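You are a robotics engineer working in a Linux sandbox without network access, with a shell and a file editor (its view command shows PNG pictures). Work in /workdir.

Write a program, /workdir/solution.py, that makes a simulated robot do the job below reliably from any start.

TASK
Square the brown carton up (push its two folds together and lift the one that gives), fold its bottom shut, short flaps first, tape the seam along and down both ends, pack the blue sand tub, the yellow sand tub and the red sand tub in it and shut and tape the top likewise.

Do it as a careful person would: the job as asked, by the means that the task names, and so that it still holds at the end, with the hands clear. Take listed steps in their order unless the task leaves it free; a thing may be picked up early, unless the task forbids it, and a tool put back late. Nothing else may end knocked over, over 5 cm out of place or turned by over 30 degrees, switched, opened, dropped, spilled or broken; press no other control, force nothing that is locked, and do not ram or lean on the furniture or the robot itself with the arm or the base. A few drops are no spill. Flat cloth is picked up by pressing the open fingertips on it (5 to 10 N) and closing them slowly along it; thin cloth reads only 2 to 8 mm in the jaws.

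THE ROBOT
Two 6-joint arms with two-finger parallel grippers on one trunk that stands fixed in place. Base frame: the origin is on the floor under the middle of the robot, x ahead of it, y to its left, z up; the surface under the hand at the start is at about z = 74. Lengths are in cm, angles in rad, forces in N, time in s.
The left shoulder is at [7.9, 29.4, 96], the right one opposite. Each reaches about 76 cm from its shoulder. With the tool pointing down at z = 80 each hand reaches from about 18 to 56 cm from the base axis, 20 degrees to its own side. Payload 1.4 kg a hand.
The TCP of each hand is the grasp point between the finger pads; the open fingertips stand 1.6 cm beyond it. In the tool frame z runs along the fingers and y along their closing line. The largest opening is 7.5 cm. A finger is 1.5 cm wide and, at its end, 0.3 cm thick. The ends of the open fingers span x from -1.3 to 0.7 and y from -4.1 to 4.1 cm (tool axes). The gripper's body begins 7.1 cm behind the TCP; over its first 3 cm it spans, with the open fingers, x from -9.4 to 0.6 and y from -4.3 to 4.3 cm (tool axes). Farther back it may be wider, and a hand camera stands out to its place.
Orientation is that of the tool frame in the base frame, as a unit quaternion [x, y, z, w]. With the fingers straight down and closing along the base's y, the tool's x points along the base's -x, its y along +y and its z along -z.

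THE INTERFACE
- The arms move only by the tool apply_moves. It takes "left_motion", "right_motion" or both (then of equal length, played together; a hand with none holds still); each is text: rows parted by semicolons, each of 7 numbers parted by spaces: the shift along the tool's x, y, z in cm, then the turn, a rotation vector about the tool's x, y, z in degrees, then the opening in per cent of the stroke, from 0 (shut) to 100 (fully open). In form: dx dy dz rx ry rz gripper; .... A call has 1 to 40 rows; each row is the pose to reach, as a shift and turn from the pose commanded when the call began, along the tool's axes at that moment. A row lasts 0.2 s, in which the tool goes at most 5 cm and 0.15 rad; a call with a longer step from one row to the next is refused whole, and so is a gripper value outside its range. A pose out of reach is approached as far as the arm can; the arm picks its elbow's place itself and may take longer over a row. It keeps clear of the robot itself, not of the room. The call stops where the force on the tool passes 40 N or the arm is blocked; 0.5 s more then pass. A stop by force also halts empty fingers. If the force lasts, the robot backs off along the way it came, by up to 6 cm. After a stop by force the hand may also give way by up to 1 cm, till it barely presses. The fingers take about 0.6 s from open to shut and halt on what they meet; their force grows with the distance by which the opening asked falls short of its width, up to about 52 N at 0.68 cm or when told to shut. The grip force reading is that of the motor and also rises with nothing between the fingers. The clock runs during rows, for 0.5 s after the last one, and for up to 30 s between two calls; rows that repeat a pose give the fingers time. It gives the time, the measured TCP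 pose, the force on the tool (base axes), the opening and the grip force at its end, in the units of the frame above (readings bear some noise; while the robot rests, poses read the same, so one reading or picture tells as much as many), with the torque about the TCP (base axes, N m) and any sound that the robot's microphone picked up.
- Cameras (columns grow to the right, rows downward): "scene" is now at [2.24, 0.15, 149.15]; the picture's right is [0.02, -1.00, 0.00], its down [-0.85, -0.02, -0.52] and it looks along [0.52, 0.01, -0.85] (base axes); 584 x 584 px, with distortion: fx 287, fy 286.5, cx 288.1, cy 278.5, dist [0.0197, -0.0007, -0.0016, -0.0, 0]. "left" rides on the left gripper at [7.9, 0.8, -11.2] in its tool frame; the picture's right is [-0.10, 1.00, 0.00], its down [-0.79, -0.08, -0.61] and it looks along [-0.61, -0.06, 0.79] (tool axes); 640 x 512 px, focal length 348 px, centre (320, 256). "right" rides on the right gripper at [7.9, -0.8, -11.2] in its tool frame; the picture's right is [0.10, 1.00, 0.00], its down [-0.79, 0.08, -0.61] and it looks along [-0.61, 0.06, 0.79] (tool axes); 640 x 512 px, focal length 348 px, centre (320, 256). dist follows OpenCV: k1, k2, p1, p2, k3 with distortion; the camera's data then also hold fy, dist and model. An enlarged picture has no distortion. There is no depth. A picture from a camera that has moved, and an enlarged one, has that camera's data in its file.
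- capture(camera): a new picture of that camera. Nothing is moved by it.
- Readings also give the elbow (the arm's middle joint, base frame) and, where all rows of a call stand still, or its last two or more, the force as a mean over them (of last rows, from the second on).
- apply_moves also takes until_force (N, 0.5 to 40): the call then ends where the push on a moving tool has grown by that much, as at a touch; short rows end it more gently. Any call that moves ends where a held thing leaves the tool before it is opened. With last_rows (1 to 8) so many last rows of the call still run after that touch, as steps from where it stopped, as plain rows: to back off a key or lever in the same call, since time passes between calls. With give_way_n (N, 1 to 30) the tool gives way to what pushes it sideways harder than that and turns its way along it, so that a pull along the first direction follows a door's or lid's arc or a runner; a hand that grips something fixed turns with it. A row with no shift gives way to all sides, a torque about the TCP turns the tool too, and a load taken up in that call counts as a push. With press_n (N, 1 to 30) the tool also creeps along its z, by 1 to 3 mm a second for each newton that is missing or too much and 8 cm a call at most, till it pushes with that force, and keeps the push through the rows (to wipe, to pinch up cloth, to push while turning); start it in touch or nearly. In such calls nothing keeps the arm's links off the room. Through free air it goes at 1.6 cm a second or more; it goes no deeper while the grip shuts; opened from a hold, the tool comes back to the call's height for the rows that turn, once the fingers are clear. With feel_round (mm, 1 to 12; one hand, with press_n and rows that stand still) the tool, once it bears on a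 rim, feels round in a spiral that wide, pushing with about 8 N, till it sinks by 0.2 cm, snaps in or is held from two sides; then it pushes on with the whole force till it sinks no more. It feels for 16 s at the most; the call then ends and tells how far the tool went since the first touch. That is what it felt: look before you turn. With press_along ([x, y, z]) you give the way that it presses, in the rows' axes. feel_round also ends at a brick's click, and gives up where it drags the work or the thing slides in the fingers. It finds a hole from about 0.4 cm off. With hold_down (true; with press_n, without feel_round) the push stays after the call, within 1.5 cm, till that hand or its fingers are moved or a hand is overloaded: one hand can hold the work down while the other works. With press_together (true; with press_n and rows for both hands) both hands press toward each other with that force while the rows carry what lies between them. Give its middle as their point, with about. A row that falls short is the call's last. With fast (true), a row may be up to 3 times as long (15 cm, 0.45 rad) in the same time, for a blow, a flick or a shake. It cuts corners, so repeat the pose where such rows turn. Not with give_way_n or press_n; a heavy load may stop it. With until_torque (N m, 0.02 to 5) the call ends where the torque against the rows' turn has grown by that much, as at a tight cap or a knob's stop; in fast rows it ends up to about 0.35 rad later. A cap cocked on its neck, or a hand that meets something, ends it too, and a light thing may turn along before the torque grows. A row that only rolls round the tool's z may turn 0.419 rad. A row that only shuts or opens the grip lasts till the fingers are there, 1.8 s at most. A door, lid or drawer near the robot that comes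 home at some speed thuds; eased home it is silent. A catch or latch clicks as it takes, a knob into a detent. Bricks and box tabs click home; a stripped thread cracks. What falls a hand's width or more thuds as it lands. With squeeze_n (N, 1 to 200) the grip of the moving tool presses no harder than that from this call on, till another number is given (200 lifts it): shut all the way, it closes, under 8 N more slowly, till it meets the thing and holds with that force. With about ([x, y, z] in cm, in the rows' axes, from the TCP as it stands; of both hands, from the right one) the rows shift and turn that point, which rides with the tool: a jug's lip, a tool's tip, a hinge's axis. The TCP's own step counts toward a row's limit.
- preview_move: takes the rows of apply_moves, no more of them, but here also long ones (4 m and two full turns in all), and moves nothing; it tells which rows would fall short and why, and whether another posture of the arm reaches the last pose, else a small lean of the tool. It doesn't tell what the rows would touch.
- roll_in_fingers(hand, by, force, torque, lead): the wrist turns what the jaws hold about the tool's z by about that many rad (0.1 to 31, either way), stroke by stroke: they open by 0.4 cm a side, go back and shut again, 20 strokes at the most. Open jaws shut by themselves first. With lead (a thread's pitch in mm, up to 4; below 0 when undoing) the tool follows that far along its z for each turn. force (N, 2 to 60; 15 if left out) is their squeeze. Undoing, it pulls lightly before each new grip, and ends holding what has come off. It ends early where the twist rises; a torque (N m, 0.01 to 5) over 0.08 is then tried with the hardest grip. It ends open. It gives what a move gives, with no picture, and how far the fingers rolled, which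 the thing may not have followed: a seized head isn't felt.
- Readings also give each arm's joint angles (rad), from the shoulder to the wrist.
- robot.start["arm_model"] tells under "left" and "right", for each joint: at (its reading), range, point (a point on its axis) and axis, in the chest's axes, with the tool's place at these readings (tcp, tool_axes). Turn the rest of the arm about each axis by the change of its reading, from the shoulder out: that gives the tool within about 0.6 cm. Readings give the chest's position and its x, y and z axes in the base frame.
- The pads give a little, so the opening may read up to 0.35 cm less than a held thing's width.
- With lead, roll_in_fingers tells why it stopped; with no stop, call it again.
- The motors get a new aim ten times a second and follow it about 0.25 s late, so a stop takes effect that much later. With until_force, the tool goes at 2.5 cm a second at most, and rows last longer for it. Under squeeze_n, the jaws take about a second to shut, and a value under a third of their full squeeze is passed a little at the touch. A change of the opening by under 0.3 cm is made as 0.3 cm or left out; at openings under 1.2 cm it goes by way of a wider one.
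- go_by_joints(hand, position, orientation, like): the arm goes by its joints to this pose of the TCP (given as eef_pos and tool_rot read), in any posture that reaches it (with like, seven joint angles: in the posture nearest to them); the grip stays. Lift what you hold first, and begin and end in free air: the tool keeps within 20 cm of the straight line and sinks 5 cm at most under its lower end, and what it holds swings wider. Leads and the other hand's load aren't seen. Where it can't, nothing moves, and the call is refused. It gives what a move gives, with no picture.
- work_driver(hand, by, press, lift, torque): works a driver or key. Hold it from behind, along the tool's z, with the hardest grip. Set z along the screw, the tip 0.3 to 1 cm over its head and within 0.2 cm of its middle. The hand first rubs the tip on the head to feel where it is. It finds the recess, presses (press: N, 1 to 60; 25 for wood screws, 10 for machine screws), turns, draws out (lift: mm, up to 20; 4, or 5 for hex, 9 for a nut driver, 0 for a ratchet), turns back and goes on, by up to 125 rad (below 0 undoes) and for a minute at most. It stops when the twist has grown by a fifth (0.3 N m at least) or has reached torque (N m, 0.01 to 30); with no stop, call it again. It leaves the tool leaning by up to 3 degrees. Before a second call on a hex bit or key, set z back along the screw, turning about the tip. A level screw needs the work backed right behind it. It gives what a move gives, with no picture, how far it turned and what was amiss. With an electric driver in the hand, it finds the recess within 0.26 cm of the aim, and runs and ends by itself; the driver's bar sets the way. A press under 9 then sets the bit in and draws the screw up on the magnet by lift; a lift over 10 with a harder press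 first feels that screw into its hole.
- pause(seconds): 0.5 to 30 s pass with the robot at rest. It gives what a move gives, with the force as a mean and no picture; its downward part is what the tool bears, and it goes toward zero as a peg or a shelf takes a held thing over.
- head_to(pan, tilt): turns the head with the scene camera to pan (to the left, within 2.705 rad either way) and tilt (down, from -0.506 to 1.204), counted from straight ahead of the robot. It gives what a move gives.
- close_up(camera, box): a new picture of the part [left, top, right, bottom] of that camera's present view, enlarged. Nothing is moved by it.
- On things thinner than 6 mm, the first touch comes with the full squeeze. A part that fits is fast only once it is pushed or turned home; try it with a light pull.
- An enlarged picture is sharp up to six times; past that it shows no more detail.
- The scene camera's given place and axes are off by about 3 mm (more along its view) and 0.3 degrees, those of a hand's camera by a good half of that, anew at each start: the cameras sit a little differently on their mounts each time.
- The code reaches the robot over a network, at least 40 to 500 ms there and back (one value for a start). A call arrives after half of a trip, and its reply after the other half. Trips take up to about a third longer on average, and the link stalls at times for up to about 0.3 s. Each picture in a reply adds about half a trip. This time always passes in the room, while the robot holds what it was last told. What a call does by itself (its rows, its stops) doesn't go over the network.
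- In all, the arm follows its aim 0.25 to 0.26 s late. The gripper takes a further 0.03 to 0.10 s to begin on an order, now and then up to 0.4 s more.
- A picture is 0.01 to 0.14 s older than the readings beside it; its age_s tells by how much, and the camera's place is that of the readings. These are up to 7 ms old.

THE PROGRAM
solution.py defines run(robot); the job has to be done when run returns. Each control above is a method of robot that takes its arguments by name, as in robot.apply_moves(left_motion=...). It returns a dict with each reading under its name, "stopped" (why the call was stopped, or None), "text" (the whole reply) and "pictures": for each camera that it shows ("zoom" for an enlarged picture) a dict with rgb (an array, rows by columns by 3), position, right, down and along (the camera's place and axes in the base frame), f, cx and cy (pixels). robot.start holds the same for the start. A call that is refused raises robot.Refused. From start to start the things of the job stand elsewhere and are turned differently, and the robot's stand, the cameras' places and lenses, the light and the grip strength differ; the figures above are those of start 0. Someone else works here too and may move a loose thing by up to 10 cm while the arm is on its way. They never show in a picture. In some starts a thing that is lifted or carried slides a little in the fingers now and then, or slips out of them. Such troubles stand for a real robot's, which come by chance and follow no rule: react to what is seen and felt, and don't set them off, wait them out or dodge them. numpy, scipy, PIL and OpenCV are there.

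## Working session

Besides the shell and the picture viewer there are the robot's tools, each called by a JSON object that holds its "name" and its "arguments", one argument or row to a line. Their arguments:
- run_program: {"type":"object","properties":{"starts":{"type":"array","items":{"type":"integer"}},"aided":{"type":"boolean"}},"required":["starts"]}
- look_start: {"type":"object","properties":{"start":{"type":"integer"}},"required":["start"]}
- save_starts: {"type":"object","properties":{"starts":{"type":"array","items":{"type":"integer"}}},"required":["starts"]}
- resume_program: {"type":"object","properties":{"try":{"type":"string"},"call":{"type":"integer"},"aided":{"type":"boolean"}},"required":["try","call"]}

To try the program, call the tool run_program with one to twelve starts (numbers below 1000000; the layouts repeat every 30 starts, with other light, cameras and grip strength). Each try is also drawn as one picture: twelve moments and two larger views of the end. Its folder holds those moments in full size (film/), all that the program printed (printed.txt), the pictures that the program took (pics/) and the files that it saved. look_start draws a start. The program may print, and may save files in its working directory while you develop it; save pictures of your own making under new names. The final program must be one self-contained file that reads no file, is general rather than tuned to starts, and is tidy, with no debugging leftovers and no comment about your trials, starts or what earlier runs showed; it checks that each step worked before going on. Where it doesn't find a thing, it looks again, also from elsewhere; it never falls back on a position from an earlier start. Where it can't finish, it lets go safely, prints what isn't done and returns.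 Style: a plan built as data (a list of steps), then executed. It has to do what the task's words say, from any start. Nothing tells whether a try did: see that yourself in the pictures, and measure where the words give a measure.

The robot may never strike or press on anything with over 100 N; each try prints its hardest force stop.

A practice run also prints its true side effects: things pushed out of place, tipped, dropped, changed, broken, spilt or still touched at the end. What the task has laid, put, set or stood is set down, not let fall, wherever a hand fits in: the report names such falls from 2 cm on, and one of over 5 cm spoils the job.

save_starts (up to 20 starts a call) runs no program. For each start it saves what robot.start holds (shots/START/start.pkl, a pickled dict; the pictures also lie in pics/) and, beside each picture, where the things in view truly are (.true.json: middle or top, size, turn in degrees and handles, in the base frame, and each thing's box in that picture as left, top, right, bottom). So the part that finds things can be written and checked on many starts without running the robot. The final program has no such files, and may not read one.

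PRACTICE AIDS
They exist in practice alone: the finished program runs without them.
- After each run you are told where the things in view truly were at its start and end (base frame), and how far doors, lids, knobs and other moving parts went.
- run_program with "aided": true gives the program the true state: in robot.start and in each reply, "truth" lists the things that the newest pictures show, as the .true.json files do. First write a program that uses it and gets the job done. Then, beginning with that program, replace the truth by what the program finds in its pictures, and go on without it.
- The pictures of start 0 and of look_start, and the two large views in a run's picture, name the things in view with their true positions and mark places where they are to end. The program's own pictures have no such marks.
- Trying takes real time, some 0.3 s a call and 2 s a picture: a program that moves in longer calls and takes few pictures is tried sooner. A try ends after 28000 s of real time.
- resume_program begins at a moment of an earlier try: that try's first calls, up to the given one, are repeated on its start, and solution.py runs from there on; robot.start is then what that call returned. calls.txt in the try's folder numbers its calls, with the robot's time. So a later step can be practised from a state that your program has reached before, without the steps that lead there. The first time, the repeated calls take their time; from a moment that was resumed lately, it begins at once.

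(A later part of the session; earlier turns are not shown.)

```bash
cd /workdir && cat src/a_base.py
```

```text
"""Erect a flat carton, tape its bottom, pack three sand tubs, and tape its top.

Lengths are in cm, forces in N, and angles in degrees except for joint angles.
"""
import math
from collections import namedtuple
from functools import partial
from itertools import product, takewhile

import cv2
import numpy as np
from scipy import ndimage
from scipy.optimize import least_squares, minimize
from scipy.spatial.transform import Rotation

X, Y, Z = np.eye(3)
HANDS = ('left', 'right')
TABLE = 74.0
STROKE = 7.5


class Trouble(Exception):
    """A step could not be done, or did not have its effect."""


# ---------------------------------------------------------------- geometry

def vec(*values):
    return np.array(values, float)


def norm(v):
    return float(np.linalg.norm(v))


def unit(v):
    return np.asarray(v, float) / norm(v)


def cos(deg):
    return math.cos(math.radians(deg))


def sin(deg):
    return math.sin(math.radians(deg))


def toward(deg):
    return vec(cos(deg), sin(deg), 0)


def heading(v):
    return math.degrees(math.atan2(v[1], v[0]))


def wrap(deg, period=360):
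    return (deg + period / 2) % period - period / 2


def level(p, z):
    return vec(p[0], p[1], z)


def turn(axis, deg):
    return Rotation.from_rotvec(unit(axis) * math.radians(deg)).as_matrix()


def rotvec(R):
    return Rotation.from_matrix(R).as_rotvec()


def blend(R0, R1, t):
    return R0 @ Rotation.from_rotvec(t * rotvec(R0.T @ R1)).as_matrix()


def frame(z, y):
    """Tool axes with the fingers along z, closing as nearly as can be along y."""
    z = unit(z)
    y = unit(y - z * np.dot(y, z))
    return np.column_stack([np.cross(y, z), y, z])


def lean(azimuth, tilt=0.0, roll=0.0):
    """Tool axes with the fingers tilted from straight down toward an azimuth."""
    return turn(Z, azimuth) @ turn(Y, -tilt) @ np.diag([-1.0, 1.0, -1.0]) @ turn(Z, roll)


class Block(namedtuple('Block', 'centre yaw half')):
    """An upright box that the arms keep clear of when they travel."""

    def gap(self, balls):
        d = np.abs((balls[:, :3] - self.centre) @ turn(Z, self.yaw)) - self.half
        return np.linalg.norm(np.maximum(d, 0), axis=1) + np.minimum(d.max(1), 0) - balls[:, 3]


def ball_gap(a, b):
    return (np.linalg.norm(a[:, None, :3] - b[None, :, :3], axis=2) - a[:, None, 3] - b[None, :, 3]).min()


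# ---------------------------------------------------------------- arms

TCP = vec(0, 0, 0)
TIP, TIP_EDGE = vec(-0.3, 0, 1.6), vec(0.7, 0, 1.6)
WRIST = vec(-4.4, 0, -16.6)
STRAIGHT_ELBOW = 0.3
YIELD = 0.15
SLACK, SLACK_PER_NEWTON = 5.2, 0.36
JOINT_STIFFNESS = vec(80, 80, 80, 10, 10, 10)
FINGER_BALLS = np.array([[-0.3, 0, 0.5, 1.1], [-1.2, 0, -2, 1.6], [-2.8, 0, -5, 2.4]])
HAND_BALLS = np.array([[x, y, -8.8, 2.6] for x in (-7.2, -4.4, -1.6) for y in (-2.6, 2.6)]
                      + [[-4.4, 0, -12.5, 3.4], [*WRIST, 3.6], [2, 0, -12.5, 1.2], [5, 0, -12.5, 1.2], [8.2, 0, -12, 1.9]])

ROOMY = vec(0.2, 0.2, 0.55, 0.2, 0.2, 0.2)
UPPER_ARM = 7
BODY = Block(vec(0, 0, 75), 0, vec(14, 36, 22)), Block(vec(0, 0, 125), 0, vec(9, 9, 30))

Way = namedtuple('Way', 'p R grip force', defaults=(None, None, None, None))
Way.__doc__ = 'Where the working point goes, the tool axes, the opening (%) and the push; None keeps what it was.'
NO_PUSH = vec(0, 0, 0)


class Arm:
    """One arm: its kinematics, the error of its readings, and what it has been told."""

    def __init__(self, name, model, chest):
        self.name = name
        self.used = [i for i, axis in enumerate(model['axis']) if norm(axis) > 0.5]
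        self.q0 = np.array(model['at'])[self.used]
        self.low, self.high = np.array(model['range'])[self.used].T
        self.low[2] = STRAIGHT_ELBOW
        self.points = np.array(model['point'])[self.used] + chest
        self.axes = np.array([unit(model['axis'][i]) for i in self.used])
        self.skews = [np.cross(np.eye(3), axis) for axis in self.axes]
        self.p0 = np.array(model['tcp']) + chest
        self.R0 = Rotation.from_matrix(np.array(model['tool_axes']).T).as_matrix()
        self.dq, self.dp = np.zeros(6), np.zeros(3)
        self.point = TIP
        self.release()
        self.q = self.width = self.command = self.aim = self.grip = self.camera = None
        self.force = self.last_push = NO_PUSH
        self.adrift, self.slack = False, SLACK

    def take(self, weight, weight_at, balls, put_back):
        """Note what the hand now holds, and how that can be set down safely."""
        self.weight, self.weight_at, self.held, self.put_back = weight, weight_at, balls, put_back

    def release(self):
        self.take(0.0, TCP, np.zeros((0, 4)), None)

    def chain(self, q):
        """The tool's pose, and each joint's point and axis, as the robot reckons them."""
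        R, shift, points, axes = np.eye(3), np.zeros(3), [], []
        for K, axis, p, d in zip(self.skews, self.axes, self.points, q - self.q0):
            points.append(R @ p + shift)
            axes.append(R @ axis)
            step = np.eye(3) + math.sin(d) * K + (1 - math.cos(d)) * K @ K
            shift = shift + R @ (p - step @ p)
            R = R @ step
        return R @ self.p0 + shift, R @ self.R0, np.array(points), np.array(axes)

    def fk(self, q):
        p, R = self.chain(q + self.dq)[:2]
        return p + self.dp, R

    def ik(self, p, R, q, true=True):
        """Joint angles for a TCP pose, and their margin to the limits (below 0: out of reach)."""
        dq, dp = (self.dq, self.dp) if true else (0, 0)
        for _ in range(40):
            p1, R1, points, axes = self.chain(q + dq)
            error = np.r_[(p - dp - p1) / 20, rotvec(R @ R1.T)]
            if np.abs(error).max() < 1e-4:
                break
            J = np.vstack([np.cross(axes, p1 - points).T / 20, axes.T])
            step = np.linalg.solve(J.T @ J + 1e-4 * np.eye(6), J.T @ error)
            q = np.clip(q + step * min(1, 0.4 / np.abs(step).max()), self.low, self.high)
        miss = np.abs(error).max()
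        return q, (min((q - self.low).min(), (self.high - q).min()) if miss < 3e-3 else -miss)

    def solve(self, p, R):
        wrist = p + R @ WRIST - self.points[0]
        swing = self.axes[0][2] * math.atan2(wrist[1], wrist[0])
        seeds = [self.q] + [vec(swing, *rest, 1.57, roll) for roll in (0, -1.5, 1.5)
                            for rest in ((0.5, 1.6, 0.5), (0.3, 2.2, -0.8))]
        best = None
        for seed in seeds:
            best = max(filter(None, (best, self.ik(p, R, seed))), key=lambda found: found[1])
            if best[1] > 0:
                break
        return best

    def closest(self, p, R, q):
        """Joint angles for a TCP pose. Near the joints' limits the working point keeps its place, and the tool turns a little."""
        q, margin = self.ik(p, R, q)
        low, high = self.low + (0.03, 0.03, 0.12, 0.03, 0.03, 0.03), self.high - 0.03
        if margin > 0 and (low < q).all() and (q < high).all():
            return q

        def misses(q):
            p1, R1 = self.fk(q)
            return np.r_[p1 - p + (R1 - R) @ self.point, 5 * rotvec(R1 @ R.T)]

        fit = least_squares(misses, np.clip(q, low + 1e-6, high - 1e-6), bounds=(low, high))
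        dev_closest(self, p, fit)  #DEV
        if norm(fit.fun) > 1.25:
            raise Trouble('the %s hand cannot reach its place' % self.name)
        return fit.x

    def ease(self, ways):
        """How well all these ways are within reach: the least margin to a joint's limit, as far as that matters."""
        return min(0.2, *(self.solve(way.p - way.R @ self.point, way.R)[1] for way in ways))

    def sag(self, q, force):
        """How far the soft joints yield while the tool carries its load and pushes with this force."""
        p, R, points, axes = self.chain(q + self.dq)
        torque = np.cross(p + R @ self.point - points, -force) + np.cross(p + R @ self.weight_at - points, -self.weight * Z)
        return (torque * axes).sum(1) / 100 / JOINT_STIFFNESS

    def command_for(self, q, force):
        """The pose to command for a push. A hand that lags too far behind counts as blocked, so the push may be lessened."""
        place = self.fk(q)[0]
        for share in np.linspace(1, 0.3, 15):
            p, R = self.chain(np.clip(q - self.sag(q, share * force), self.low + 0.01, self.high - 0.01))[:2]
            if norm(p - place) < self.slack + SLACK_PER_NEWTON * norm(share * force + self.weight * Z):
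                break
        DEV.setdefault('share', {})[self.name] = share if force.any() else 1  #DEV
        return p, R

    def balls(self, q, grip=None):
        """Spheres (x, y, z, radius) that cover the arm and what it holds."""
        p, R, points, axes = self.chain(q + self.dq)
        spread = vec(0, (self.grip if grip is None else grip) / 200 * STROKE, 0, 0)
        tool = np.vstack([FINGER_BALLS + spread, FINGER_BALLS - spread, HAND_BALLS, self.held])
        wrist, along = p + R @ WRIST, unit(points[3] - points[2])
        across = np.cross(axes[2], along)
        knee = points[2] + 6 * along + 5.5 * across * np.sign(across[2])
        parts = [np.c_[p + tool[:, :3] @ R.T, tool[:, 3]],
                 [[*(wrist + 6.3 * unit(points[4] - wrist)), 3.7], [*points[2], 6], [*(wrist + points[3]) / 2, 3.8]],
                 np.c_[np.linspace(knee, points[3], 7), np.full(7, 3.9)],
                 np.c_[np.linspace(points[1], points[2], UPPER_ARM), np.full(UPPER_ARM, 3.9)]]
        return np.vstack(parts) + np.r_[self.dp, 0]

    def reckon_aim(self):
        """Work out from the command where the hand has been sent."""
        q = self.ik(*self.command, self.q, true=False)[0]
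        self.aim = self.fk(q + self.sag(q, self.force))

    def settle(self):
        """At the start and after a stop, the arm is commanded to where it stood, which is about where it stands."""
        self.command, self.force, self.adrift = self.command_for(self.q, NO_PUSH), NO_PUSH, True
        self.reckon_aim()

    def at(self):
        """Where the working point is."""
        p, R = self.fk(self.q)
        return p + R @ self.point

    def goal(self):
        """Where the working point has been sent."""
        return self.aim[0] + self.aim[1] @ self.point

    def way(self):
        """The waypoint to which the hand has been sent."""
        return Way(self.goal(), self.aim[1], self.grip, self.force)


# ---------------------------------------------------------------- pictures

class View:
    """A picture with its camera."""

    def __init__(self, picture):
        self.rgb = np.asarray(picture['rgb'])
        self.p = np.array(picture['position'], float)
        self.R = np.array([picture['right'], picture['down'], picture['along']], float)
        self.K = np.array([[picture['f'], 0, picture['cx']], [0, picture.get('fy', picture['f']), picture['cy']], [0, 0, 1]], float)
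        self.dist = np.array(picture.get('dist', np.zeros(5)), float)

    def pixel(self, points):
        c = (np.asarray(points, float) - self.p) @ self.R.T
        depth = np.maximum(c[..., 2], 0.5)
        x, y = c[..., 0] / depth, c[..., 1] / depth
        if self.dist.any():
            k1, k2, p1, p2, k3 = self.dist
            r2 = x * x + y * y
            gain = 1 + r2 * (k1 + r2 * (k2 + r2 * k3))
            x, y = x * gain + 2 * p1 * x * y + p2 * (r2 + 2 * x * x), y * gain + p1 * (r2 + 2 * y * y) + 2 * p2 * x * y
        return np.stack([self.K[0, 0] * x + self.K[0, 2], self.K[1, 1] * y + self.K[1, 2]], -1)

    def ray(self, pixels):
        pixels = np.asarray(pixels, float)
        flat = cv2.undistortPoints(pixels.reshape(-1, 1, 2), self.K, self.dist).reshape(-1, 2)
        return (np.c_[flat, np.ones(len(flat))] @ self.R).reshape(pixels.shape[:-1] + (3,))

    def on_level(self, pixels, z):
        d = self.ray(pixels)
        return self.p + d * ((z - self.p[2]) / d[..., 2])[..., None]

    def sample(self, image, points):
        """An image's values where a grid of points is seen."""
        pixels = self.pixel(points).astype(np.float32)
        return cv2.remap(image, pixels[..., 0], pixels[..., 1], cv2.INTER_LINEAR)

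    def scale(self, point):
        """Pixels per cm at a point."""
        return self.K[0, 0] / np.maximum((np.asarray(point) - self.p) @ self.R[2], 1)


# ---------------------------------------------------------------- the robot

class Rig:
    """Moves the arms in true coordinates, with pushes, and takes pictures."""

    def __init__(self, robot):
        self.robot = robot
        start = robot.start
        start = dev_start(start)  #DEV
        chest = np.array(start['chest position'], float)
        self.arms = {hand: Arm(hand, start['arm_model'][hand], chest) for hand in HANDS}
        self.left, self.right = self.arms.values()
        self.blocks = {}
        self.scene = self.head = None
        self.sounds = ''
        self.read(start)
        for arm in self.arms.values():
            arm.grip = min(100.0, arm.width / STROKE * 100)
            arm.settle()
            view, (p, R) = View(start['pictures'][arm.name]), arm.command
            arm.camera = (view.p - p) @ R, view.R @ R

    def read(self, reply):
        dev_read(self, reply)  #DEV
        self.sounds += ''.join(line for line in reply.get('text', '').split('\n') if line.startswith('heard:'))
        for hand, arm in self.arms.items():
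            if hand + '_eef_pos' in reply:
                pose = np.array(reply[hand + '_eef_pos'], float), Rotation.from_quat(reply[hand + '_tool_rot']).as_matrix()
                arm.q = arm.ik(*pose, np.array(reply[hand + '_joint angles'])[arm.used], true=False)[0]
                arm.width = reply[hand + '_width']
        return reply

    def heard(self):
        sounds, self.sounds = self.sounds, ''
        return sounds

    def move(self, left=None, right=None, step=3.0, swing=0.11, hold=0, restarts=2):
        """Take one or both hands through waypoints, by so many cm and rad a row at most."""
        ways = {self.arms[hand]: [w] if isinstance(w, Way) else w for hand, w in zip(HANDS, (left, right)) if w is not None}
        last = {arm: arm.way() for arm in ways}
        rows = {arm: [] for arm in ways}
        for k in range(max(map(len, ways.values()))):
            ahead = {arm: Way(*(old if new is None else new for old, new in zip(last[arm], w[min(k, len(w) - 1)])))
                     for arm, w in ways.items()}
            count = max(self.row_count(arm, last[arm], ahead[arm], step, swing) for arm in ways)
            for arm in ways:
                a, b = last[arm], ahead[arm]
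                rows[arm] += [Way(a.p + (b.p - a.p) * t, blend(a.R, b.R, t), b.grip, a.force + (b.force - a.force) * t)
                              for t in np.arange(1, count + 1) / count]
            last = ahead
        self.play({arm: r + r[-1:] * hold for arm, r in rows.items()}, restarts)

    def follow(self, only=1, **ways):
        """Take hands through waypoints, making up at each for how far the soft arms fell short (only along some axes)."""
        extras = {hand: np.zeros(3) for hand in ways}
        DEV['quiet'] = 1  #DEV
        for row in zip(*ways.values()):
            self.move(step=1, **{hand: way._replace(p=way.p + extras[hand]) for hand, way in zip(ways, row)})
            dev_follow(self, ways, row, extras)  #DEV
            for hand, way in zip(ways, row):
                extra = extras[hand] + 0.8 * only * (way.p - self.arms[hand].at())
                extras[hand] = extra / max(1, norm(extra) / 3)
        DEV['quiet'] = 0  #DEV

    def feel(self, arm, place):
        """From just above a surface, lower a hand by a slowly growing push, and return the height at which it bears."""
        for _ in range(5):
            self.move(**{arm.name: [Way(place, force=-push * Z) for push in np.linspace(0, 7, 11)]}, step=0.6)
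            sunk, place = (place - arm.at())[2], arm.at()
            if sunk < 0.5:
                return place[2] + YIELD
        raise Trouble('there is nothing under the %s hand' % arm.name)

    @staticmethod
    def row_count(arm, a, b, step, swing):
        push = norm(b.force - a.force)
        shift = max(norm(b.p - a.p) / step, norm(b.p - a.p - (b.R - a.R) @ arm.point) / 3.5)
        return max(1, math.ceil(max(shift + push / 2, norm(rotvec(a.R.T @ b.R)) / swing + push / 4) - 1e-6))

    @staticmethod
    def commands(arm, rows):
        """Each row with the pose that has to be commanded for it."""
        q, out = arm.q, []
        for row in rows:
            q = arm.closest(row.p - row.R @ arm.point, row.R, q)
            dev_row(arm, q, min((q - arm.low).min(), (arm.high - q).min()))  #DEV
            out.append((row, arm.command_for(q, row.force)))
        return out

    @staticmethod
    def divided(plans):
        """Split any row whose command is too far from the one before it."""
        out = {arm: [(None, arm.command)] for arm in plans}
        for rows in zip(*plans.values()):
            jumps = [(arm, row, *out[arm][-1][1], *command) for arm, (row, command) in zip(plans, rows)]
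            count = 1 + int(max(max(norm(p - p0) / 4.9, norm(rotvec(R0.T @ R)) / 0.147) for _, _, p0, R0, p, R in jumps))
            for arm, row, p0, R0, p, R in jumps:
                out[arm] += [(row, (p0 + (p - p0) * t, blend(R0, R, t))) for t in np.arange(1, count + 1) / count]
        return {arm: plan[1:] for arm, plan in out.items()}

    def send(self, plans):
        """Make one call of these rows."""
        motion = {}
        for arm, plan in plans.items():
            p0, R0 = arm.command
            motion[arm.name + '_motion'] = ';'.join(
                ' '.join('%.3f' % v for v in (*(R0.T @ (p - p0)), *np.degrees(rotvec(R0.T @ R)), row.grip))
                for row, (p, R) in plan)
        try:
            reply = self.read(self.robot.apply_moves(**motion))
        except self.robot.Refused as refusal:
            raise Trouble('a move was refused: %s' % refusal) from None
        for arm, plan in plans.items():
            row, arm.command = plan[-1]
            arm.aim, arm.grip, arm.force = (row.p - row.R @ arm.point, row.R), row.grip, row.force
            arm.last_push = row.force
        dev_moved(self, plans, reply)  #DEV
        return reply

    def play(self, rows, restarts):
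        """Run through the rows. Where a hand counts as blocked though it is in its place, it goes on with a lighter push."""
        plans = self.divided({arm: self.commands(arm, ways) for arm, ways in rows.items()})
        count = max(map(len, plans.values()))
        for first in range(0, count, 40):
            reply = self.send({arm: plan[first:first + 40] for arm, plan in plans.items()})
            if reply['stopped'] or 'out of reach' in reply['text']:
                break
        else:
            return
        last = min(first + 40, count) - 1
        rest = {hand: [row for row, _ in plans[arm][last:]] if arm in plans else arm.way() for hand, arm in self.arms.items()}
        astray = max(norm(arm.at() - arm.goal()) - 0.35 * norm(arm.force) for arm in plans)
        for arm in self.arms.values() if reply['stopped'] else plans:
            arm.settle()
        if not ('blocked' in (reply['stopped'] or '') and restarts and astray < 3):
            raise Trouble('a move was stopped: %s' % (reply['stopped'] or 'out of reach'))
        for arm in plans:
            arm.slack = max(arm.slack - 0.6, SLACK - 1.2)
        self.move(**rest, step=1.5, restarts=restarts - 1)

    def clearance(self, arm, q, other, grip=None):
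        balls = arm.balls(q, grip)
        return min(ball_gap(balls, other) - 1, *(block.gap(balls).min() for block in self.blocks.values()),
                   *(block.gap(balls[:-UPPER_ARM]).min() for block in BODY))

    def route(self, arm, end, grip):
        """Joint waypoints from where the arm is to the end, clear of the blocks and of the robot itself."""
        start = arm.closest(*arm.aim, arm.q)
        other = next(a.balls(a.q) for a in self.arms.values() if a is not arm)
        ends = [(arm.fk(q)[0], self.clearance(arm, q, other, grip)) for q in (start, end)]

        def steps(a, b):
            return list(np.linspace(a, b, 2 + int(np.abs((b - a) * (3, 3, 2.5, 1.5, 1.2, 1)).max() / 0.16))[1:])

        def is_clear(q):
            p = arm.fk(q)[0]
            need = min([3.5] + [gap - 0.4 + 0.3 * max(0, norm(p - at) - 2) for at, gap in ends])
            return self.clearance(arm, q, other, grip) > need

        def grow(paths, target):
            path = min(paths, key=lambda path: norm(path[-1] - target))
            whole = steps(path[-1], target)
            free = list(takewhile(is_clear, whole))
            paths.append(path + free)
            return len(free) == len(whole)

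        chance = np.random.default_rng(0)
        trees = [[start]], [[end]]
        for k in range(500):
            if grow(trees[k % 2], trees[1 - k % 2][-1][-1]):
                break
            bend = chance.normal(0, min(0.2 + k / 100, 0.8), 6) * (0.7, 1, 1, 1, 0.7, 0.3)
            grow(trees[k % 2], np.clip(start + chance.uniform() * (end - start) + bend, arm.low + 0.2, arm.high - ROOMY))
        else:
            log('NO WAY', np.round(start, 2), np.round(end, 2), [(f1(p), round(g, 1)) for p, g in ends])  #DEV
            raise Trouble('there is no free way for the %s hand' % arm.name)
        path = trees[0][-1] + trees[1][-1][-2::-1]
        for _ in range(40 if k else 0):
            i, j = sorted(chance.integers(len(path), size=2))
            cut = steps(path[i], path[j])
            if len(cut) < j - i and all(map(is_clear, cut)):
                path[i + 1:j + 1] = cut
        return path

    def travel(self, arm, way):
        """Take one hand through free air to a waypoint."""
        p = way.p - way.R @ arm.point
        end = arm.closest(p, way.R, arm.solve(p, way.R)[0])
        grip = arm.grip if way.grip is None else way.grip
        poses = [arm.fk(q) for q in self.route(arm, end, grip)]
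        self.move(**{arm.name: [Way(p + R @ arm.point, R, grip, NO_PUSH) for p, R in poses]}, step=4.2, swing=0.135)
        log('   OFF %.2f' % norm(arm.at() - arm.goal()))  #DEV
        if arm.adrift or norm(arm.at() - arm.goal()) > 0.8:
            self.renew_command(arm)

    def renew_command(self, arm):
        """Rows only shift the last command. A move by joints sets it outright, so that it is known exactly again."""
        p, R = arm.command
        try:
            reply = self.robot.go_by_joints(hand=arm.name, position=p.tolist(), orientation=Rotation.from_matrix(R).as_quat().tolist(),
                                            like=np.insert(arm.q, 2, 0).tolist())
        except self.robot.Refused:
            log('   RENEW refused')  #DEV
            return
        arm.adrift = bool(self.read(reply)['stopped'])
        log('   RENEW', arm.name, f1(arm.at() - arm.goal()), reply['stopped'] or '')  #DEV

    def wait(self, seconds):
        self.read(self.robot.pause(seconds=seconds))

    def look(self, camera='scene'):
        view = View(self.read(self.robot.capture(camera=camera))['pictures'][camera])
        if camera == 'scene':
            self.scene = view
        else:
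            arm = self.arms[camera]
            p, R = arm.fk(arm.q)
            view.p, view.R = p + R @ arm.camera[0], arm.camera[1] @ R.T
        return view

    def face(self, pan, tilt):
        if self.head != (pan, tilt):
            self.head = pan, tilt
            self.read(self.robot.head_to(pan=pan, tilt=tilt))
            self.look()

    def zoom(self, point, radius):
        """An enlarged picture of the scene within so many cm of a point."""
        height, width = self.scene.rgb.shape[:2]
        half = min(radius * self.scene.scale(point), min(height, width) / 2 - 1)
        u, v = np.clip(self.scene.pixel(point), half, (width - half, height - half))
        reply = self.robot.close_up(camera='scene', box=[int(u - half), int(v - half), int(u + half), int(v + half)])
        return View(self.read(reply)['pictures']['zoom'])
```

```bash
cd /workdir && cat src/b_things.py src/c_see.py src/c_work.py
```

```text
# ---------------------------------------------------------------- the things

HALF_LENGTH, HALF_WIDTH, HALF_HEIGHT, FLAP, BOARD = 11.0, 7.5, 5.05, 7.5, 0.35
END, SIDE = HALF_LENGTH + BOARD, HALF_WIDTH + BOARD

COLOURS = ('blue', 'yellow', 'red')
TUB_RADIUS, TUB_HEIGHT, TRAY_FLOOR = 2.6, 4.2, 0.4


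class Box(namedtuple('Box', 'centre yaw')):
    """The squared carton. s runs along its seam to the left, n across it away from the robot."""

    @property
    def s(self):
        return toward(self.yaw)

    @property
    def n(self):
        return toward(self.yaw - 90)

    @property
    def rim(self):
        return self.centre + HALF_HEIGHT * Z


# The gun lies on its side plate, but may come to rest otherwise when it falls: the rise of its head, and its turn about its length.
ON_PLATE, ON_FACE, ON_ROLL, ON_ROLLER = (0, 0), (0, 180), (21, -90), (7, 90)


class Gun(namedtuple('Gun', 'hub yaw attitude', defaults=(ON_PLATE,))):
    """The tape gun: the middle of its roll, the heading from its handle to its head, and how it rests."""

    @property
    def axes(self):
        """Columns: toward its head, to its left, and away from its side plate."""
        return turn(Z, self.yaw) @ turn(Y, -self.attitude[0]) @ turn(X, self.attitude[1])

    def at(self, places):
        return self.hub + places @ self.axes.T


# Places on the gun, in its own axes.
HANDLE = vec(-10.5, -2.6, -0.3)
ROLLER = vec(10.3, -6.0, 0)
PLATE = np.array([(-7.1, -4.6, -2.9), (-7, 1, -2.9), (3.4, 0.8, -2.9), (11.3, -6.2, -2.9), (10.6, -7.1, -2.9)])
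GUN_MIDDLE = vec(-1, -1, 0)
GUN_WEIGHT = 4.5
GUN_HEIGHT = TABLE + 2.9
ROLLER_RADIUS = 1.2
GUN_BALLS = np.array([[3.9 * cos(a), 3.9 * sin(a), z, 1.8] for a in range(0, 360, 36) for z in (-1.4, 1.4)] + [[0, 0, 0, 3.4]]
                     + [[f, -2.6, 0, 1.7] for f in (-8, -11, -14, -17.5)] + [[*ROLLER, 2.7], [6.5, -4, 0, 2.8]])


def gun_block(gun):
    return Block(gun.at(vec(-3.8, -0.95, 0)), gun.yaw, np.abs(turn(Z, -gun.yaw) @ gun.axes) @ (15.4, 6.4, 2.9))


# ---------------------------------------------------------------- seeing

def cuboid(centre, half, axes=np.eye(3)):
    return centre + np.array(list(product((-1, 1), repeat=3))) * half @ axes


def cylinder(centre, radius, height):
    return np.array([centre + radius * toward(a) + z * Z for a in range(0, 360, 15) for z in (-height / 2, height / 2)])


def paint(canvas, pixels):
    cv2.fillConvexPoly(canvas, cv2.convexHull(np.round(pixels * 16).astype(np.int32)), 255, cv2.LINE_8, 4)


def paint_balls(canvas, view, balls, corner=(0, 0)):
    balls = balls[(balls[:, :3] - view.p) @ view.R[2] > 10]
    for pixel, radius in zip(view.pixel(balls[:, :3]) - corner, balls[:, 3] * view.scale(balls[:, :3])):
        cv2.circle(canvas, (int(pixel[0]), int(pixel[1])), int(radius), 255, -1)


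def silhouette(view, parts, balls=()):
    canvas = np.zeros(view.rgb.shape[:2], np.uint8)
    for part in parts:
        paint(canvas, view.pixel(part))
    for some in balls:
        paint_balls(canvas, view, some)
    return canvas


def log_colour(view):
    return np.log(cv2.GaussianBlur(view.rgb.astype(np.float32), (0, 0), 0.8) + 4)


def table_colour(view):
    """The table is the coolest colour in front of the robot; all others are judged against it, whatever the light."""
    samples = view.sample(log_colour(view), np.array([[(x, y, TABLE) for x in range(42, 66, 2) for y in range(-45, 25, 2)]]))[0]
    return np.median(samples[np.argsort(samples[:, 0] - samples[:, 2])[:len(samples) * 3 // 10]], 0)


class Colours:
    """What each pixel of a picture seems to show."""

    def __init__(self, view, table):
        r, g, b = np.moveaxis(log_colour(view) - table, 2, 0)
        self.light = (r + g) / 2
        self.red = r - g > 0.85
        self.reddish = self.red | (r - g > 0.4) & (g - b < 0.6 * (r - g))
        self.yellowish = (g - b > 0.55) & (r - g < 0.48 * (g - b))
        self.yellow = self.yellowish & (r - g < 0.34 * (g - b))
        self.blue = b - g > 0.4
        self.bluish = b - g > 0.15
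        self.brown = (r - b > 0.42) & ~self.red & ~self.yellowish
        self.orange = self.brown & (r - b > 1.05) & (r - g > 0.4) & (self.light > -0.9)
        self.table = (np.abs(r - b) < 0.3) & (self.light > -0.35)
        self.dark = (r - b < 0.42) & (self.light < -0.35)

    def lid(self, colour):
        """Cardboard in deep shade is as red as a lid, but much darker."""
        return dict(blue=self.blue, yellow=self.yellow, red=self.red & (self.light > -1.1))[colour]

    def tub(self, colour):
        return dict(blue=self.bluish, yellow=self.yellowish, red=self.reddish)[colour]


def evidence_within(view, evidence, parts):
    """Evidence is 1 where a thing seems to be, -1 where it is not, and 0 where that cannot be told."""
    inside = silhouette(view, parts)
    return cv2.mean(evidence, inside)[0] * cv2.countNonZero(inside)


def outline_misfit(view, evidence, parts):
    return 1 - evidence_within(view, evidence, parts) / (np.maximum(evidence, 0).sum() + 1)


def fit_outline(view, evidence, shape, guesses, steps, penalty=lambda x: 0):
    """The values for which the convex parts of shape(values) cover most of the evidence, and the share that does not fit."""
    total = np.maximum(evidence, 0).sum() + 1

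    def misfit(x):
        return 1 - evidence_within(view, evidence, shape(x)) / total + penalty(x)

    def descend(x, size, rounds):
        options = dict(initial_simplex=np.vstack([x, x + size * np.diag(steps)]), maxfev=rounds * len(x), xatol=0.03, fatol=1e-4)
        return minimize(misfit, x, method='Nelder-Mead', options=options)

    best = min((descend(x, 1.5, 25) for x in sorted(guesses, key=misfit)[:3]), key=lambda fit: fit.fun)
    for size in (-1, 0.4):
        best = descend(best.x, size, 45)
    return best.x, best.fun


def evidence_of(mask, hidden):
    return np.where(hidden, 0, np.where(mask, 1, -1)).astype(np.float32)


def plan_view(view, image, z, x_range, y_range, cell=0.25):
    """An image laid out on a level plane, and the place of each of its cells."""
    x, y = np.meshgrid(np.arange(*x_range, cell), np.arange(*y_range, cell), indexing='ij')
    places = np.stack([x, y, np.full_like(x, z)], -1)
    return view.sample(image.astype(np.float32), places), places


def largest_patch(mask, least=1):
    labels, count = ndimage.label(ndimage.binary_opening(mask, iterations=least))
    if not count:
        raise Trouble('nothing of the colour sought is in view')
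    return labels == 1 + np.bincount(labels.ravel())[1:].argmax()


# The carton's stances, and the angle between its long and short walls in each.
FLAT, LYING, LYING_TAPED, BOTTOM_UP, UPRIGHT = 'flat', 'lying', 'lying with its bottom shut', 'bottom up', 'upright'
SKEWS = {FLAT: 2, LYING: 90, LYING_TAPED: 90, BOTTOM_UP: 90, UPRIGHT: 90}
NEAR, FAR, LEFT, RIGHT = range(4)


def carton_axes(stance, x, y, yaw, skew):
    """The carton's middle, and the directions of its long walls, of its short walls and toward its working end."""
    s, n = toward(yaw), toward(yaw - 90)
    if stance in (BOTTOM_UP, UPRIGHT):
        return vec(x, y, TABLE + HALF_HEIGHT + (FLAP + 0.1 if stance == BOTTOM_UP else BOARD)), s, sin(skew) * n - cos(skew) * s, Z
    across = sin(skew) * Z - cos(skew) * s
    return vec(x, y, TABLE + BOARD) + HALF_WIDTH * across, s, across, -n


def carton_flaps(middle, s, across, up, angles):
    """The corners of the near, far, left and right flap at one end: two at the crease, then two at the free edge."""
    over, beside = unit(across - s * (across @ s)), unit(s - across * (across @ s))
    long = [(side * HALF_WIDTH * across, -side * over, 10.7 * s, HALF_HEIGHT) for side in (-1, 1)]
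    short = [(side * HALF_LENGTH * s, -side * beside, 7.2 * across, HALF_HEIGHT - BOARD) for side in (1, -1)]
    flaps = []
    for (wall, inward, half, height), angle in zip(long + short, angles):
        crease = middle + wall - BOARD / 2 * inward + height * up
        edge = crease + FLAP * (cos(angle) * up + sin(angle) * inward)
        flaps.append(np.array([crease - half, crease + half, edge + half, edge - half]))
    return flaps


def carton_shape(stance, values):
    """Values: x, y, yaw, the angle between long and short walls, and the angles of the four flaps at the working end."""
    middle, s, across, up = carton_axes(stance, *values[:4])
    walls = cuboid(middle, (END, SIDE, HALF_HEIGHT), np.array([s, across, up])) if stance != FLAT else \
        cuboid(middle, (HALF_LENGTH + HALF_WIDTH, 0.55, HALF_HEIGHT), np.array([s, Z, up]))
    parts = [walls] + carton_flaps(middle, s, across, up, values[4:])
    if stance in (FLAT, LYING, BOTTOM_UP):
        parts += carton_flaps(middle, s, across, -up, (0, 0, 0, 0))
    return parts


def in_sight(eye, points, sheets):
    """Which points no sheet hides; a sheet is a parallelogram."""
    free = np.ones(len(points), bool)
    for a, b, _, d in sheets:
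        normal = np.cross(b - a, d - a)
        share = (a - eye) @ normal / ((points - eye) @ normal + 1e-9)
        place = (eye + share[:, None] * (points - eye) - a) @ np.linalg.pinv(np.array([b - a, d - a]))
        free &= (share > 0.995) | (np.abs(place - 0.5).max(1) > 0.5)
    return free


def flap_angles(view, light, evidence, stance, values, which):
    """The angles at which the flaps' free edges lie best on edges in the picture."""
    slope = np.dstack([cv2.Sobel(light, cv2.CV_32F, *order) for order in ((1, 0), (0, 1))]) * (evidence != 0)[..., None]
    axes = carton_axes(stance, *values[:4])
    walls = [np.array([a, b, b - 10 * axes[3], a - 10 * axes[3]]) for a, b, _, _ in carton_flaps(*axes, values[4:])]
    along = np.linspace(0.1, 0.97, 24)[:, None]

    def merit(angles, k):
        flaps = carton_flaps(*axes, angles)
        a, b, c, d = flaps.pop(k)
        total = 0
        for begin, end in ((a, d), (b, c), (d, c)):
            points = begin + along * (end - begin)
            way = unit(np.diff(view.pixel([begin, end]), axis=0)[0])
            aside = np.cross(unit(end - begin), unit(begin - view.p))
            band = points + np.array([-0.15, 0, 0.15])[:, None, None] * unit(aside)
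            strength = np.minimum(np.abs(view.sample(slope, band) @ (-way[1], way[0])).max(0) / 0.3, 1)
            astray = view.sample(evidence, band).max(0) < -0.9
            total += np.mean((strength - 0.35 - 2 * astray) * in_sight(view.p, points, walls + flaps))
        return total + evidence_within(view, evidence, carton_shape(stance, np.r_[values[:4], angles])) / view.scale(axes[0]) ** 2 / 15

    angles = np.array(values[4:], float)
    for k in which + which[:-1]:
        options = np.tile(angles, (32, 1))
        options[:, k] = np.linspace(-32, 92, 32)
        angles = max(options, key=partial(merit, k=k))
    return angles


def tub_shape(lid, axes=np.eye(3)):
    """A tub's lid and its body, turned about its middle to these axes."""
    parts = cylinder((TUB_HEIGHT / 2 - 0.45) * Z, TUB_RADIUS, 0.9), cylinder(vec(0, 0, 0), TUB_RADIUS - 0.15, TUB_HEIGHT)
    return [lid - TUB_HEIGHT / 2 * Z + part @ axes.T for part in parts]


def gun_shape(hub, axes):
    """The roll and the handle of a gun with these axes (columns: toward its head, to its left, up)."""
    return [hub + part @ axes.T for part in (cylinder(vec(0, 0, 0.1), 5.33, 5), cuboid(vec(-12.3, -2.6, 0), (6.6, 1.1, 1.05)))]


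def head_shape(hub, axes):
    """The roll, and the tape that runs from it round the roller."""
    strand = np.vstack([cylinder(ROLLER, ROLLER_RADIUS, 4.8), cuboid(vec(4.5, 0.5, 0), (0.1, 0.1, 2.4))])
    return [gun_shape(hub, axes)[0], hub + strand @ axes.T]


def resting_gun(place, yaw, attitude):
    """The gun in this attitude, with its lowest point on the table."""
    gun = Gun(level(place, 0), yaw, attitude)
    lowest = np.vstack([gun.at(PLATE), *gun_shape(gun.hub, gun.axes), *head_shape(gun.hub, gun.axes)])[:, 2].min()
    return gun._replace(hub=level(place, TABLE - lowest))


# ---------------------------------------------------------------- finding the things

PARKING = dict(left=Way(vec(22, 42, 97), lean(35, 20)), right=Way(vec(20, -50, 97), lean(-45, 10)))
HEAD_POSES = ((-0.35, 0.95), (-0.65, 0.85), (0.0, 0.85))
BOARDS_BEHIND = 41


class Job:
    """What is known of the things, and the places chosen for the work."""

    def __init__(self, robot):
        self.rig = Rig(robot)
        self.table = self.edge = self.right_end = None
        self.stance, self.carton, self.box = FLAT, np.zeros(8), None
        self.gun = self.gun_home = self.gun_rest = self.grasp = None
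        self.flat = self.bench = self.taping = None

    @property
    def flaps(self):
        return self.carton[4:]

    def expect(self, stance=None, box=None, flaps=None):
        """Note how the carton now stands, so that it is looked for there and the arms keep clear of it."""
        self.stance = stance or self.stance
        if box:
            self.carton[:4] = *box.centre[:2], box.yaw, SKEWS[self.stance]
        if flaps is not None:
            self.flaps[:] = flaps
        x, y, yaw, skew = self.carton[:4]
        self.box = Box(vec(x, y, TABLE) if self.stance == FLAT else carton_axes(self.stance, x, y, yaw, skew)[0], yaw)
        corners = np.vstack(carton_shape(self.stance, self.carton)) @ turn(Z, yaw)
        low, high = corners.min(0), corners.max(0)
        self.rig.blocks['carton'] = Block(turn(Z, yaw) @ (low + high) / 2, yaw, (high - low) / 2)


def park(job, *hands):
    """Take the hands out of the scene camera's view of the work."""
    for hand in hands or HANDS:
        arm = job.rig.arms[hand]
        arm.point = TIP
        if norm(arm.goal() - PARKING[hand].p) > 1:
            job.rig.travel(arm, PARKING[hand])


def glance(job, point=None, radius=None):
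    """A picture of the scene or of a part of it, its colours, and the pixels that the arms hide."""
    view = job.rig.look() if point is None else job.rig.zoom(point, radius)
    hidden = silhouette(view, [], [arm.balls(arm.q) + (0, 0, 0, 0.8) for arm in job.rig.arms.values()]) > 0
    return view, Colours(view, job.table), hidden


def search(job, find):
    """Find a thing; where that fails, look again with the head turned elsewhere."""
    try:
        for pose in HEAD_POSES:
            job.rig.face(*pose)
            try:
                return find()
            except Trouble as trouble:
                log('   SEARCH', pose, trouble)  #DEV
                failure = trouble
        raise failure
    finally:
        job.rig.face(*HEAD_POSES[0])


def table_patch(job, view, mask, z, least):
    """The places of the largest patch of a colour on the table."""
    image, places = plan_view(view, mask, z, (job.edge + 0.5, job.edge + BOARDS_BEHIND), (job.right_end + 6, 40))
    return places[largest_patch(ndimage.binary_fill_holes(image > 0.5), least)]


def see_table(job):
    job.table = table_colour(job.rig.look())
    view, colours, hidden = glance(job)
    image, places = plan_view(view, colours.table & ~hidden, TABLE, (22, 75), (-100, 40), 0.5)
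    top = ndimage.binary_opening(image > 0.5, iterations=2)
    if top.mean() < 0.1:
        raise Trouble('the table is not found')
    job.edge = np.percentile(places[top.argmax(0), 0, 0][top.any(0) & (places[0, :, 1] > -60)], 30) + 1.2
    job.right_end = places[top & (places[..., 0] > job.edge + 15)][:, 1].min()
    job.rig.blocks['table'] = Block(vec(job.edge + 50, 0, TABLE - 10), 0, vec(50, 120, 10))
    job.rig.blocks['boards'] = Block(vec(job.edge + BOARDS_BEHIND + 17, 0, TABLE), 0, vec(20, 120, 60))


def see_tray(job):
    view, colours, hidden = glance(job)
    middle, size, yaw = cv2.minAreaRect(table_patch(job, view, colours.dark & ~hidden, TABLE + 0.8, 3)[:, :2].astype(np.float32))
    if not 15 < min(size) <= max(size) < 24:
        raise Trouble('the tray is not found')
    job.rig.blocks['tray'] = Block(level(middle, TABLE), yaw, vec(size[0] / 2 - 0.3, size[1] / 2 - 0.3, 1.2))
    dev_seen('order tray', middle)  #DEV


def tub_block(lid):
    return Block(lid - TUB_HEIGHT / 2 * Z, 0, vec(2.4, 2.4, TUB_HEIGHT / 2))


def on_tray(job, place, margin=0.0):
    tray = job.rig.blocks['tray']
    return bool((np.abs((place - tray.centre) @ turn(Z, tray.yaw)) < tray.half - margin)[:2].all())


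def find_lid(view, colours, colour, hidden, z, x_range, y_range):
    """The middle of the patch that is most like a tub of this colour and no part of a yellow cloth, or None.

    A tub that has fallen over may show only two bands of its colour, with its label between them.
    """
    radius = np.hypot(*np.mgrid[-16:17, -16:17]) / 4
    cloth = plan_view(view, colours.yellowish, z - 0.4, x_range, y_range)[0]
    for mask, depth, bridge, least in ((colours.lid(colour), 0.4, 0, 0.7), (colours.tub(colour), 1.6, 1.6, 0.65)):
        image, places = plan_view(view, mask & ~hidden, z - depth, x_range, y_range)
        image = cv2.morphologyEx(image, cv2.MORPH_CLOSE, np.uint8(radius <= bridge))
        disc, ring = (cv2.filter2D(m, -1, zone / zone.sum(), borderType=cv2.BORDER_CONSTANT)
                      for m, zone in ((image, radius < 2.4), (np.maximum(image, cloth), (radius > 3.2) & (radius < 4))))
        likeness = disc - ring
        best = places[np.unravel_index(likeness.argmax(), likeness.shape)]
        DEV.setdefault('like', []).append(round(float(likeness.max()), 2))  #DEV
        if likeness.max() > least:
            return level(places[(image > 0.5) & (np.linalg.norm(places - best, axis=2) < 3.6)].mean(0), z)


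def gun_outline(job, view):
    """The pixels that the tape gun covers where it was last seen lying."""
    if 'gun' not in job.rig.blocks:
        return np.zeros(view.rgb.shape[:2], bool)
    return silhouette(view, [], [np.c_[job.gun.at(GUN_BALLS[:, :3]), GUN_BALLS[:, 3] + 0.5]]) > 0


def see_tub(job, colour):
    """The middle of the top of a tub's lid."""
    def find():
        view, colours, _ = glance(job)
        for z in (TABLE + TUB_HEIGHT + TRAY_FLOOR, TABLE + TUB_HEIGHT):
            lid = find_lid(view, colours, colour, gun_outline(job, view), z,
                           (job.edge - 3, job.edge + BOARDS_BEHIND - 3), (job.right_end + 15, 45))
            if lid is None:
                raise Trouble('the %s tub is not found' % colour)
            if on_tray(job, lid):
                break
        return lid

    lid = search(job, find)
    job.rig.blocks[colour] = tub_block(lid)
    dev_seen(colour + ' sand tub', lid)  #DEV
    return lid


def table_top(job, view):
    """The pixels of the table between its edge and the boards behind."""
    outline = product((job.edge + 0.5, job.edge + BOARDS_BEHIND), np.linspace(job.right_end + 10, 40, 20), [TABLE])
    return silhouette(view, [list(outline)]) > 0


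def fit_gun(view, evidence, hub, attitude):
    """The gun in this attitude that best covers the evidence, and the share that does not fit. Its grey plate may hide some."""
    height = resting_gun(hub, 0, attitude).hub[2]
    total = np.maximum(evidence, 0).sum() + 1

    def placed(values):
        return Gun(level(values, height), wrap(values[2]), attitude)

    def plate(values):
        gun = placed(values)
        return [gun.at(PLATE)] if (view.p - gun.hub) @ gun.axes[:, 2] < 0 else []

    def shape(values):
        gun = placed(values)
        return gun_shape(gun.hub, gun.axes) + (head_shape(gun.hub, gun.axes) + plate(values) if attitude != ON_PLATE else [])

    values, misfit = fit_outline(view, evidence, shape, [vec(*hub[:2], yaw) for yaw in range(-180, 180, 15)], (0.7, 0.7, 5),
                                 lambda values: evidence_within(view, evidence, plate(values)) / total)
    log('   GUN', attitude, f1(values), 'misfit %.2f' % misfit); dev_overlay('gun%d' % attitude[1], view, evidence, shape(values))  #DEV
    return placed(values), misfit


def see_gun(job):
    def look(*where):
        view, colours, hidden = glance(job, *where)
        return view, colours, hidden | (silhouette(view, carton_shape(job.stance, job.carton) if job.box else []) > 0)

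    def find():
        view, colours, hidden = look()
        hub = level(table_patch(job, view, (colours.orange | colours.red) & ~hidden, TABLE + 4, 4).mean(0), GUN_HEIGHT)
        view, colours, hidden = look(hub - 5 * X, 24)
        mask = colours.orange | colours.red
        near = (silhouette(view, [cylinder(hub, 22, 4)]) > 0) & (colours.red | ~mask | table_top(job, view))
        evidence = evidence_of(mask, hidden | ~near | colours.brown & ~mask)
        fits = [fit_gun(view, evidence, hub, ON_PLATE)]
        if fits[0][1] > 0.2:
            fits += [fit_gun(view, evidence, hub, attitude) for attitude in (ON_FACE, ON_ROLL, ON_ROLLER)]
        gun, misfit = min(fits, key=lambda fit: fit[1])
        if misfit > 0.45:
            raise Trouble('the tape gun is not found')
        return gun

    job.gun = search(job, find)
    job.rig.blocks['gun'] = gun_block(job.gun)
    dev_seen('red tape gun', job.rig.blocks['gun'].centre, job.gun.yaw)  #DEV
    return job.gun


def carton_evidence(job, view, colours, hidden):
    """Tape, the table's wooden edge and the pictures on the boards are brown too, so they count for little."""
    evidence = evidence_of(colours.brown, hidden | gun_outline(job, view) | colours.red | colours.yellowish | colours.blue)
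    evidence[(evidence > 0) & (colours.orange | ~table_top(job, view))] = 0.02
    return evidence


def fit_carton(job, view, evidence, stance, guesses):
    return fit_outline(view, evidence, partial(carton_shape, stance), guesses, (1, 1, 4, 4, 10, 10, 10, 10),
                       lambda v: ((v[3] - SKEWS[stance]) / 200) ** 2 + 1e-4 * np.abs(v[4:] - job.flaps).sum())


def carton_guesses(job, view, evidence, stance):
    spot = np.argwhere(largest_patch(evidence > 0.5, 3)).mean(0)[::-1]
    guesses = [np.r_[job.carton[:3], SKEWS[stance], job.flaps]] if job.box else []
    for yaw in range(45, 180, 15):
        guess = np.r_[0, 0, yaw, SKEWS[stance], job.flaps]
        offset = np.vstack(carton_shape(stance, guess)).mean(0)
        guess[:2] = (view.on_level(spot, offset[2]) - offset)[:2]
        guesses.append(guess)
    return guesses


def see_box(job, stances=(), scan=()):
    """Find the carton in one of these stances, and measure the flaps named in scan."""
    def find():
        view, colours, hidden = glance(job)
        brown = carton_evidence(job, view, colours, hidden) > 0.5
        view, colours, hidden = glance(job, table_patch(job, view, brown, TABLE + 6 * (job.stance != FLAT), 6).mean(0), 26)
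        evidence = carton_evidence(job, view, colours, hidden)
        fits = {stance: fit_carton(job, view, evidence, stance, carton_guesses(job, view, evidence, stance))
                for stance in stances or [job.stance]}
        stance = min(fits, key=lambda stance: fits[stance][1])
        values = np.r_[fits[stance][0][:4], job.flaps]
        if scan:
            values[4:] = flap_angles(view, colours.light, evidence, stance, values, scan)
        dev_carton(view, evidence, stance, values, fits.values())  #DEV
        if fits[stance][1] > 0.22:
            raise Trouble('the carton is not found')
        return stance, values

    job.stance, job.carton = search(job, find)
    job.expect()
    return job.box


def confirm_box(job):
    """With the hands about to touch it, make sure that the carton is still where it was seen."""
    view, colours, hidden = glance(job, job.rig.blocks['carton'].centre, 26)
    evidence = carton_evidence(job, view, colours, hidden)
    values, misfit = fit_carton(job, view, evidence, job.stance, [job.carton])
    gain = outline_misfit(view, evidence, carton_shape(job.stance, np.r_[job.carton[:4], values[4:]])) - misfit
    log('   CONFIRM', f1(values[:4] - job.carton[:4]), 'misfit %.2f gain %.2f' % (misfit, gain))  #DEV
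    if gain > 0.06 and (norm(values[:2] - job.carton[:2]) > 1.3 or abs(values[2] - job.carton[2]) > 7):
        raise Trouble('the carton has been moved')


def free_spot(job, x, y, yaw, length, width):
    """The place nearest to (x, y), to the right of the tray, where an outline of these half sizes is clear of it."""
    outline = [(a, b, 0) for a in np.linspace(-length, length, 13) for b in np.linspace(-width, width, 13)] @ turn(Z, yaw).T
    while job.rig.blocks['tray'].gap(np.c_[outline + (x, y, TABLE), np.zeros(len(outline))]).min() < 1.2:
        y -= 0.25
    return vec(x, y, TABLE)


def survey(job):
    """Find everything, and choose the places to work at."""
    job.rig.blocks['things'] = Block(vec(75, 0, TABLE), 0, vec(47, 120, 8))
    park(job)
    search(job, partial(see_table, job))
    search(job, partial(see_tray, job))
    job.gun_home = see_gun(job)
    for colour in COLOURS:
        see_tub(job, colour)
    flat = see_box(job)
    del job.rig.blocks['things']
    home = job.gun_home.hub
    y = max(-20.5, home[1] + 27.5)
    x = max(52, job.edge + 17)
    beside_gun = home[1] + np.interp(home[0] - x, (4, 9), (40.5, 35.5))
    job.flat = Box(free_spot(job, x, max(-19, beside_gun, min(flat.centre[1], -14)), 90, 11.4, 12.6), 90)
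    x = max(46, job.edge + 10.5)
    yaw = 97 + 1.3 * (x - 46)
    job.bench = Box(free_spot(job, max(x, 51.1 + y / 4), y, yaw, END, SIDE + 1.5), yaw)
    job.taping = Box(free_spot(job, max(48, job.edge + 11), y, TAPING_YAW, END, SIDE), TAPING_YAW)
    hub = vec(max(53, job.edge + 14), job.taping.centre[1] - 24, GUN_HEIGHT)
    job.gun_rest = Gun(hub, heading(hub - job.rig.right.points[0]) + 70)
    log('SPOTS', job.edge, job.right_end, f1(job.flat.centre), f1(job.bench.centre), f1(job.taping.centre))  #DEV


# Poses (x, y, z, azimuth, tilt, roll) in which the scene camera sees a hand's landmarks against the table.
SHOWING = dict(left=[(39, -24, 97, -20, 70, 85), (40, -25, 100, -95, 75, 0), (37, -19, 100, -90, 50, -85), (38, -21, 99, -80, 60, -100),
                     (52, -23, 91, -70, 75, -75), (54, -23, 90, -60, 75, -100), (49, -8, 99, -20, 70, -60), (51, -19, 87, 10, 70, -40)],
               right=[(48, -12, 91, 95, 60, 0), (43, -11, 96, 75, 75, -5), (44, -11, 90, 30, 70, -75), (44, -11, 97, 75, 75, 75),
                      (55, -14, 89, 85, 70, 105), (52, -21, 89, 75, 20, 65), (38, -13, 99, 15, 15, -15), (37, -31, 95, -45, 60, 55)])
TOUCHING = dict(left=((58, -70), (47, 0)), right=((47, 0), (20, 0)))


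def on_flat(job, flat, hand):
    """A place on top of the flat carton, well inside the table's edge, for this hand's fingertips."""
    along, height, nearest = dict(left=(7, 0.87, 35), right=(-14, 1.25, 42))[hand]
    place = flat.centre + along * flat.s + height * Z
    return place + np.clip(max(job.edge + 5, nearest) - place[0], -4, 4) * flat.n


def calibrate(job, hand):
    """The readings are off by centimetres, so show the hand to the scene camera and touch the flat carton with it."""
    rig, arm = job.rig, job.rig.arms[hand]
    shots, touches = [], []
    arm.point, arm.dq, arm.dp = TCP, np.zeros(6), np.zeros(3)
    arm.reckon_aim()
    for x, y, z, *angles in SHOWING[hand]:
        rig.travel(arm, Way(vec(x, y, z), lean(*angles), 100))
        rig.wait(0.5)
        p, R = arm.fk(arm.q)
        view, colours, _ = glance(job, p + R @ vec(2, 0, -5), 15)
        shots.append((view, colours.light, arm.q))
    fit_arm(arm, shots, touches)
    arm.reckon_aim()
    park(job, hand)
    place = on_flat(job, see_box(job), hand)
    for tilt, roll in TOUCHING[hand]:
        rig.travel(arm, Way(place + 4 * Z, lean(heading(place - arm.points[0]), tilt, roll), 0))
        confirm_box(job)
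        rig.feel(arm, place + Z)
        touches.append((arm.q, place[2] - YIELD))
        rig.move(**{hand: [Way(arm.at(), force=NO_PUSH), Way(level(arm.at(), place[2] + 4))]})
    pickle.dump(([(v.__dict__, l, q) for v, l, q in shots], touches, arm.camera), open('cal_%s.pkl' % hand, 'wb'))  #DEV
    if fit_arm(arm, shots, touches) < 6:
        raise Trouble('the %s hand is not seen well enough' % hand)
    arm.reckon_aim()
    park(job, hand)
```

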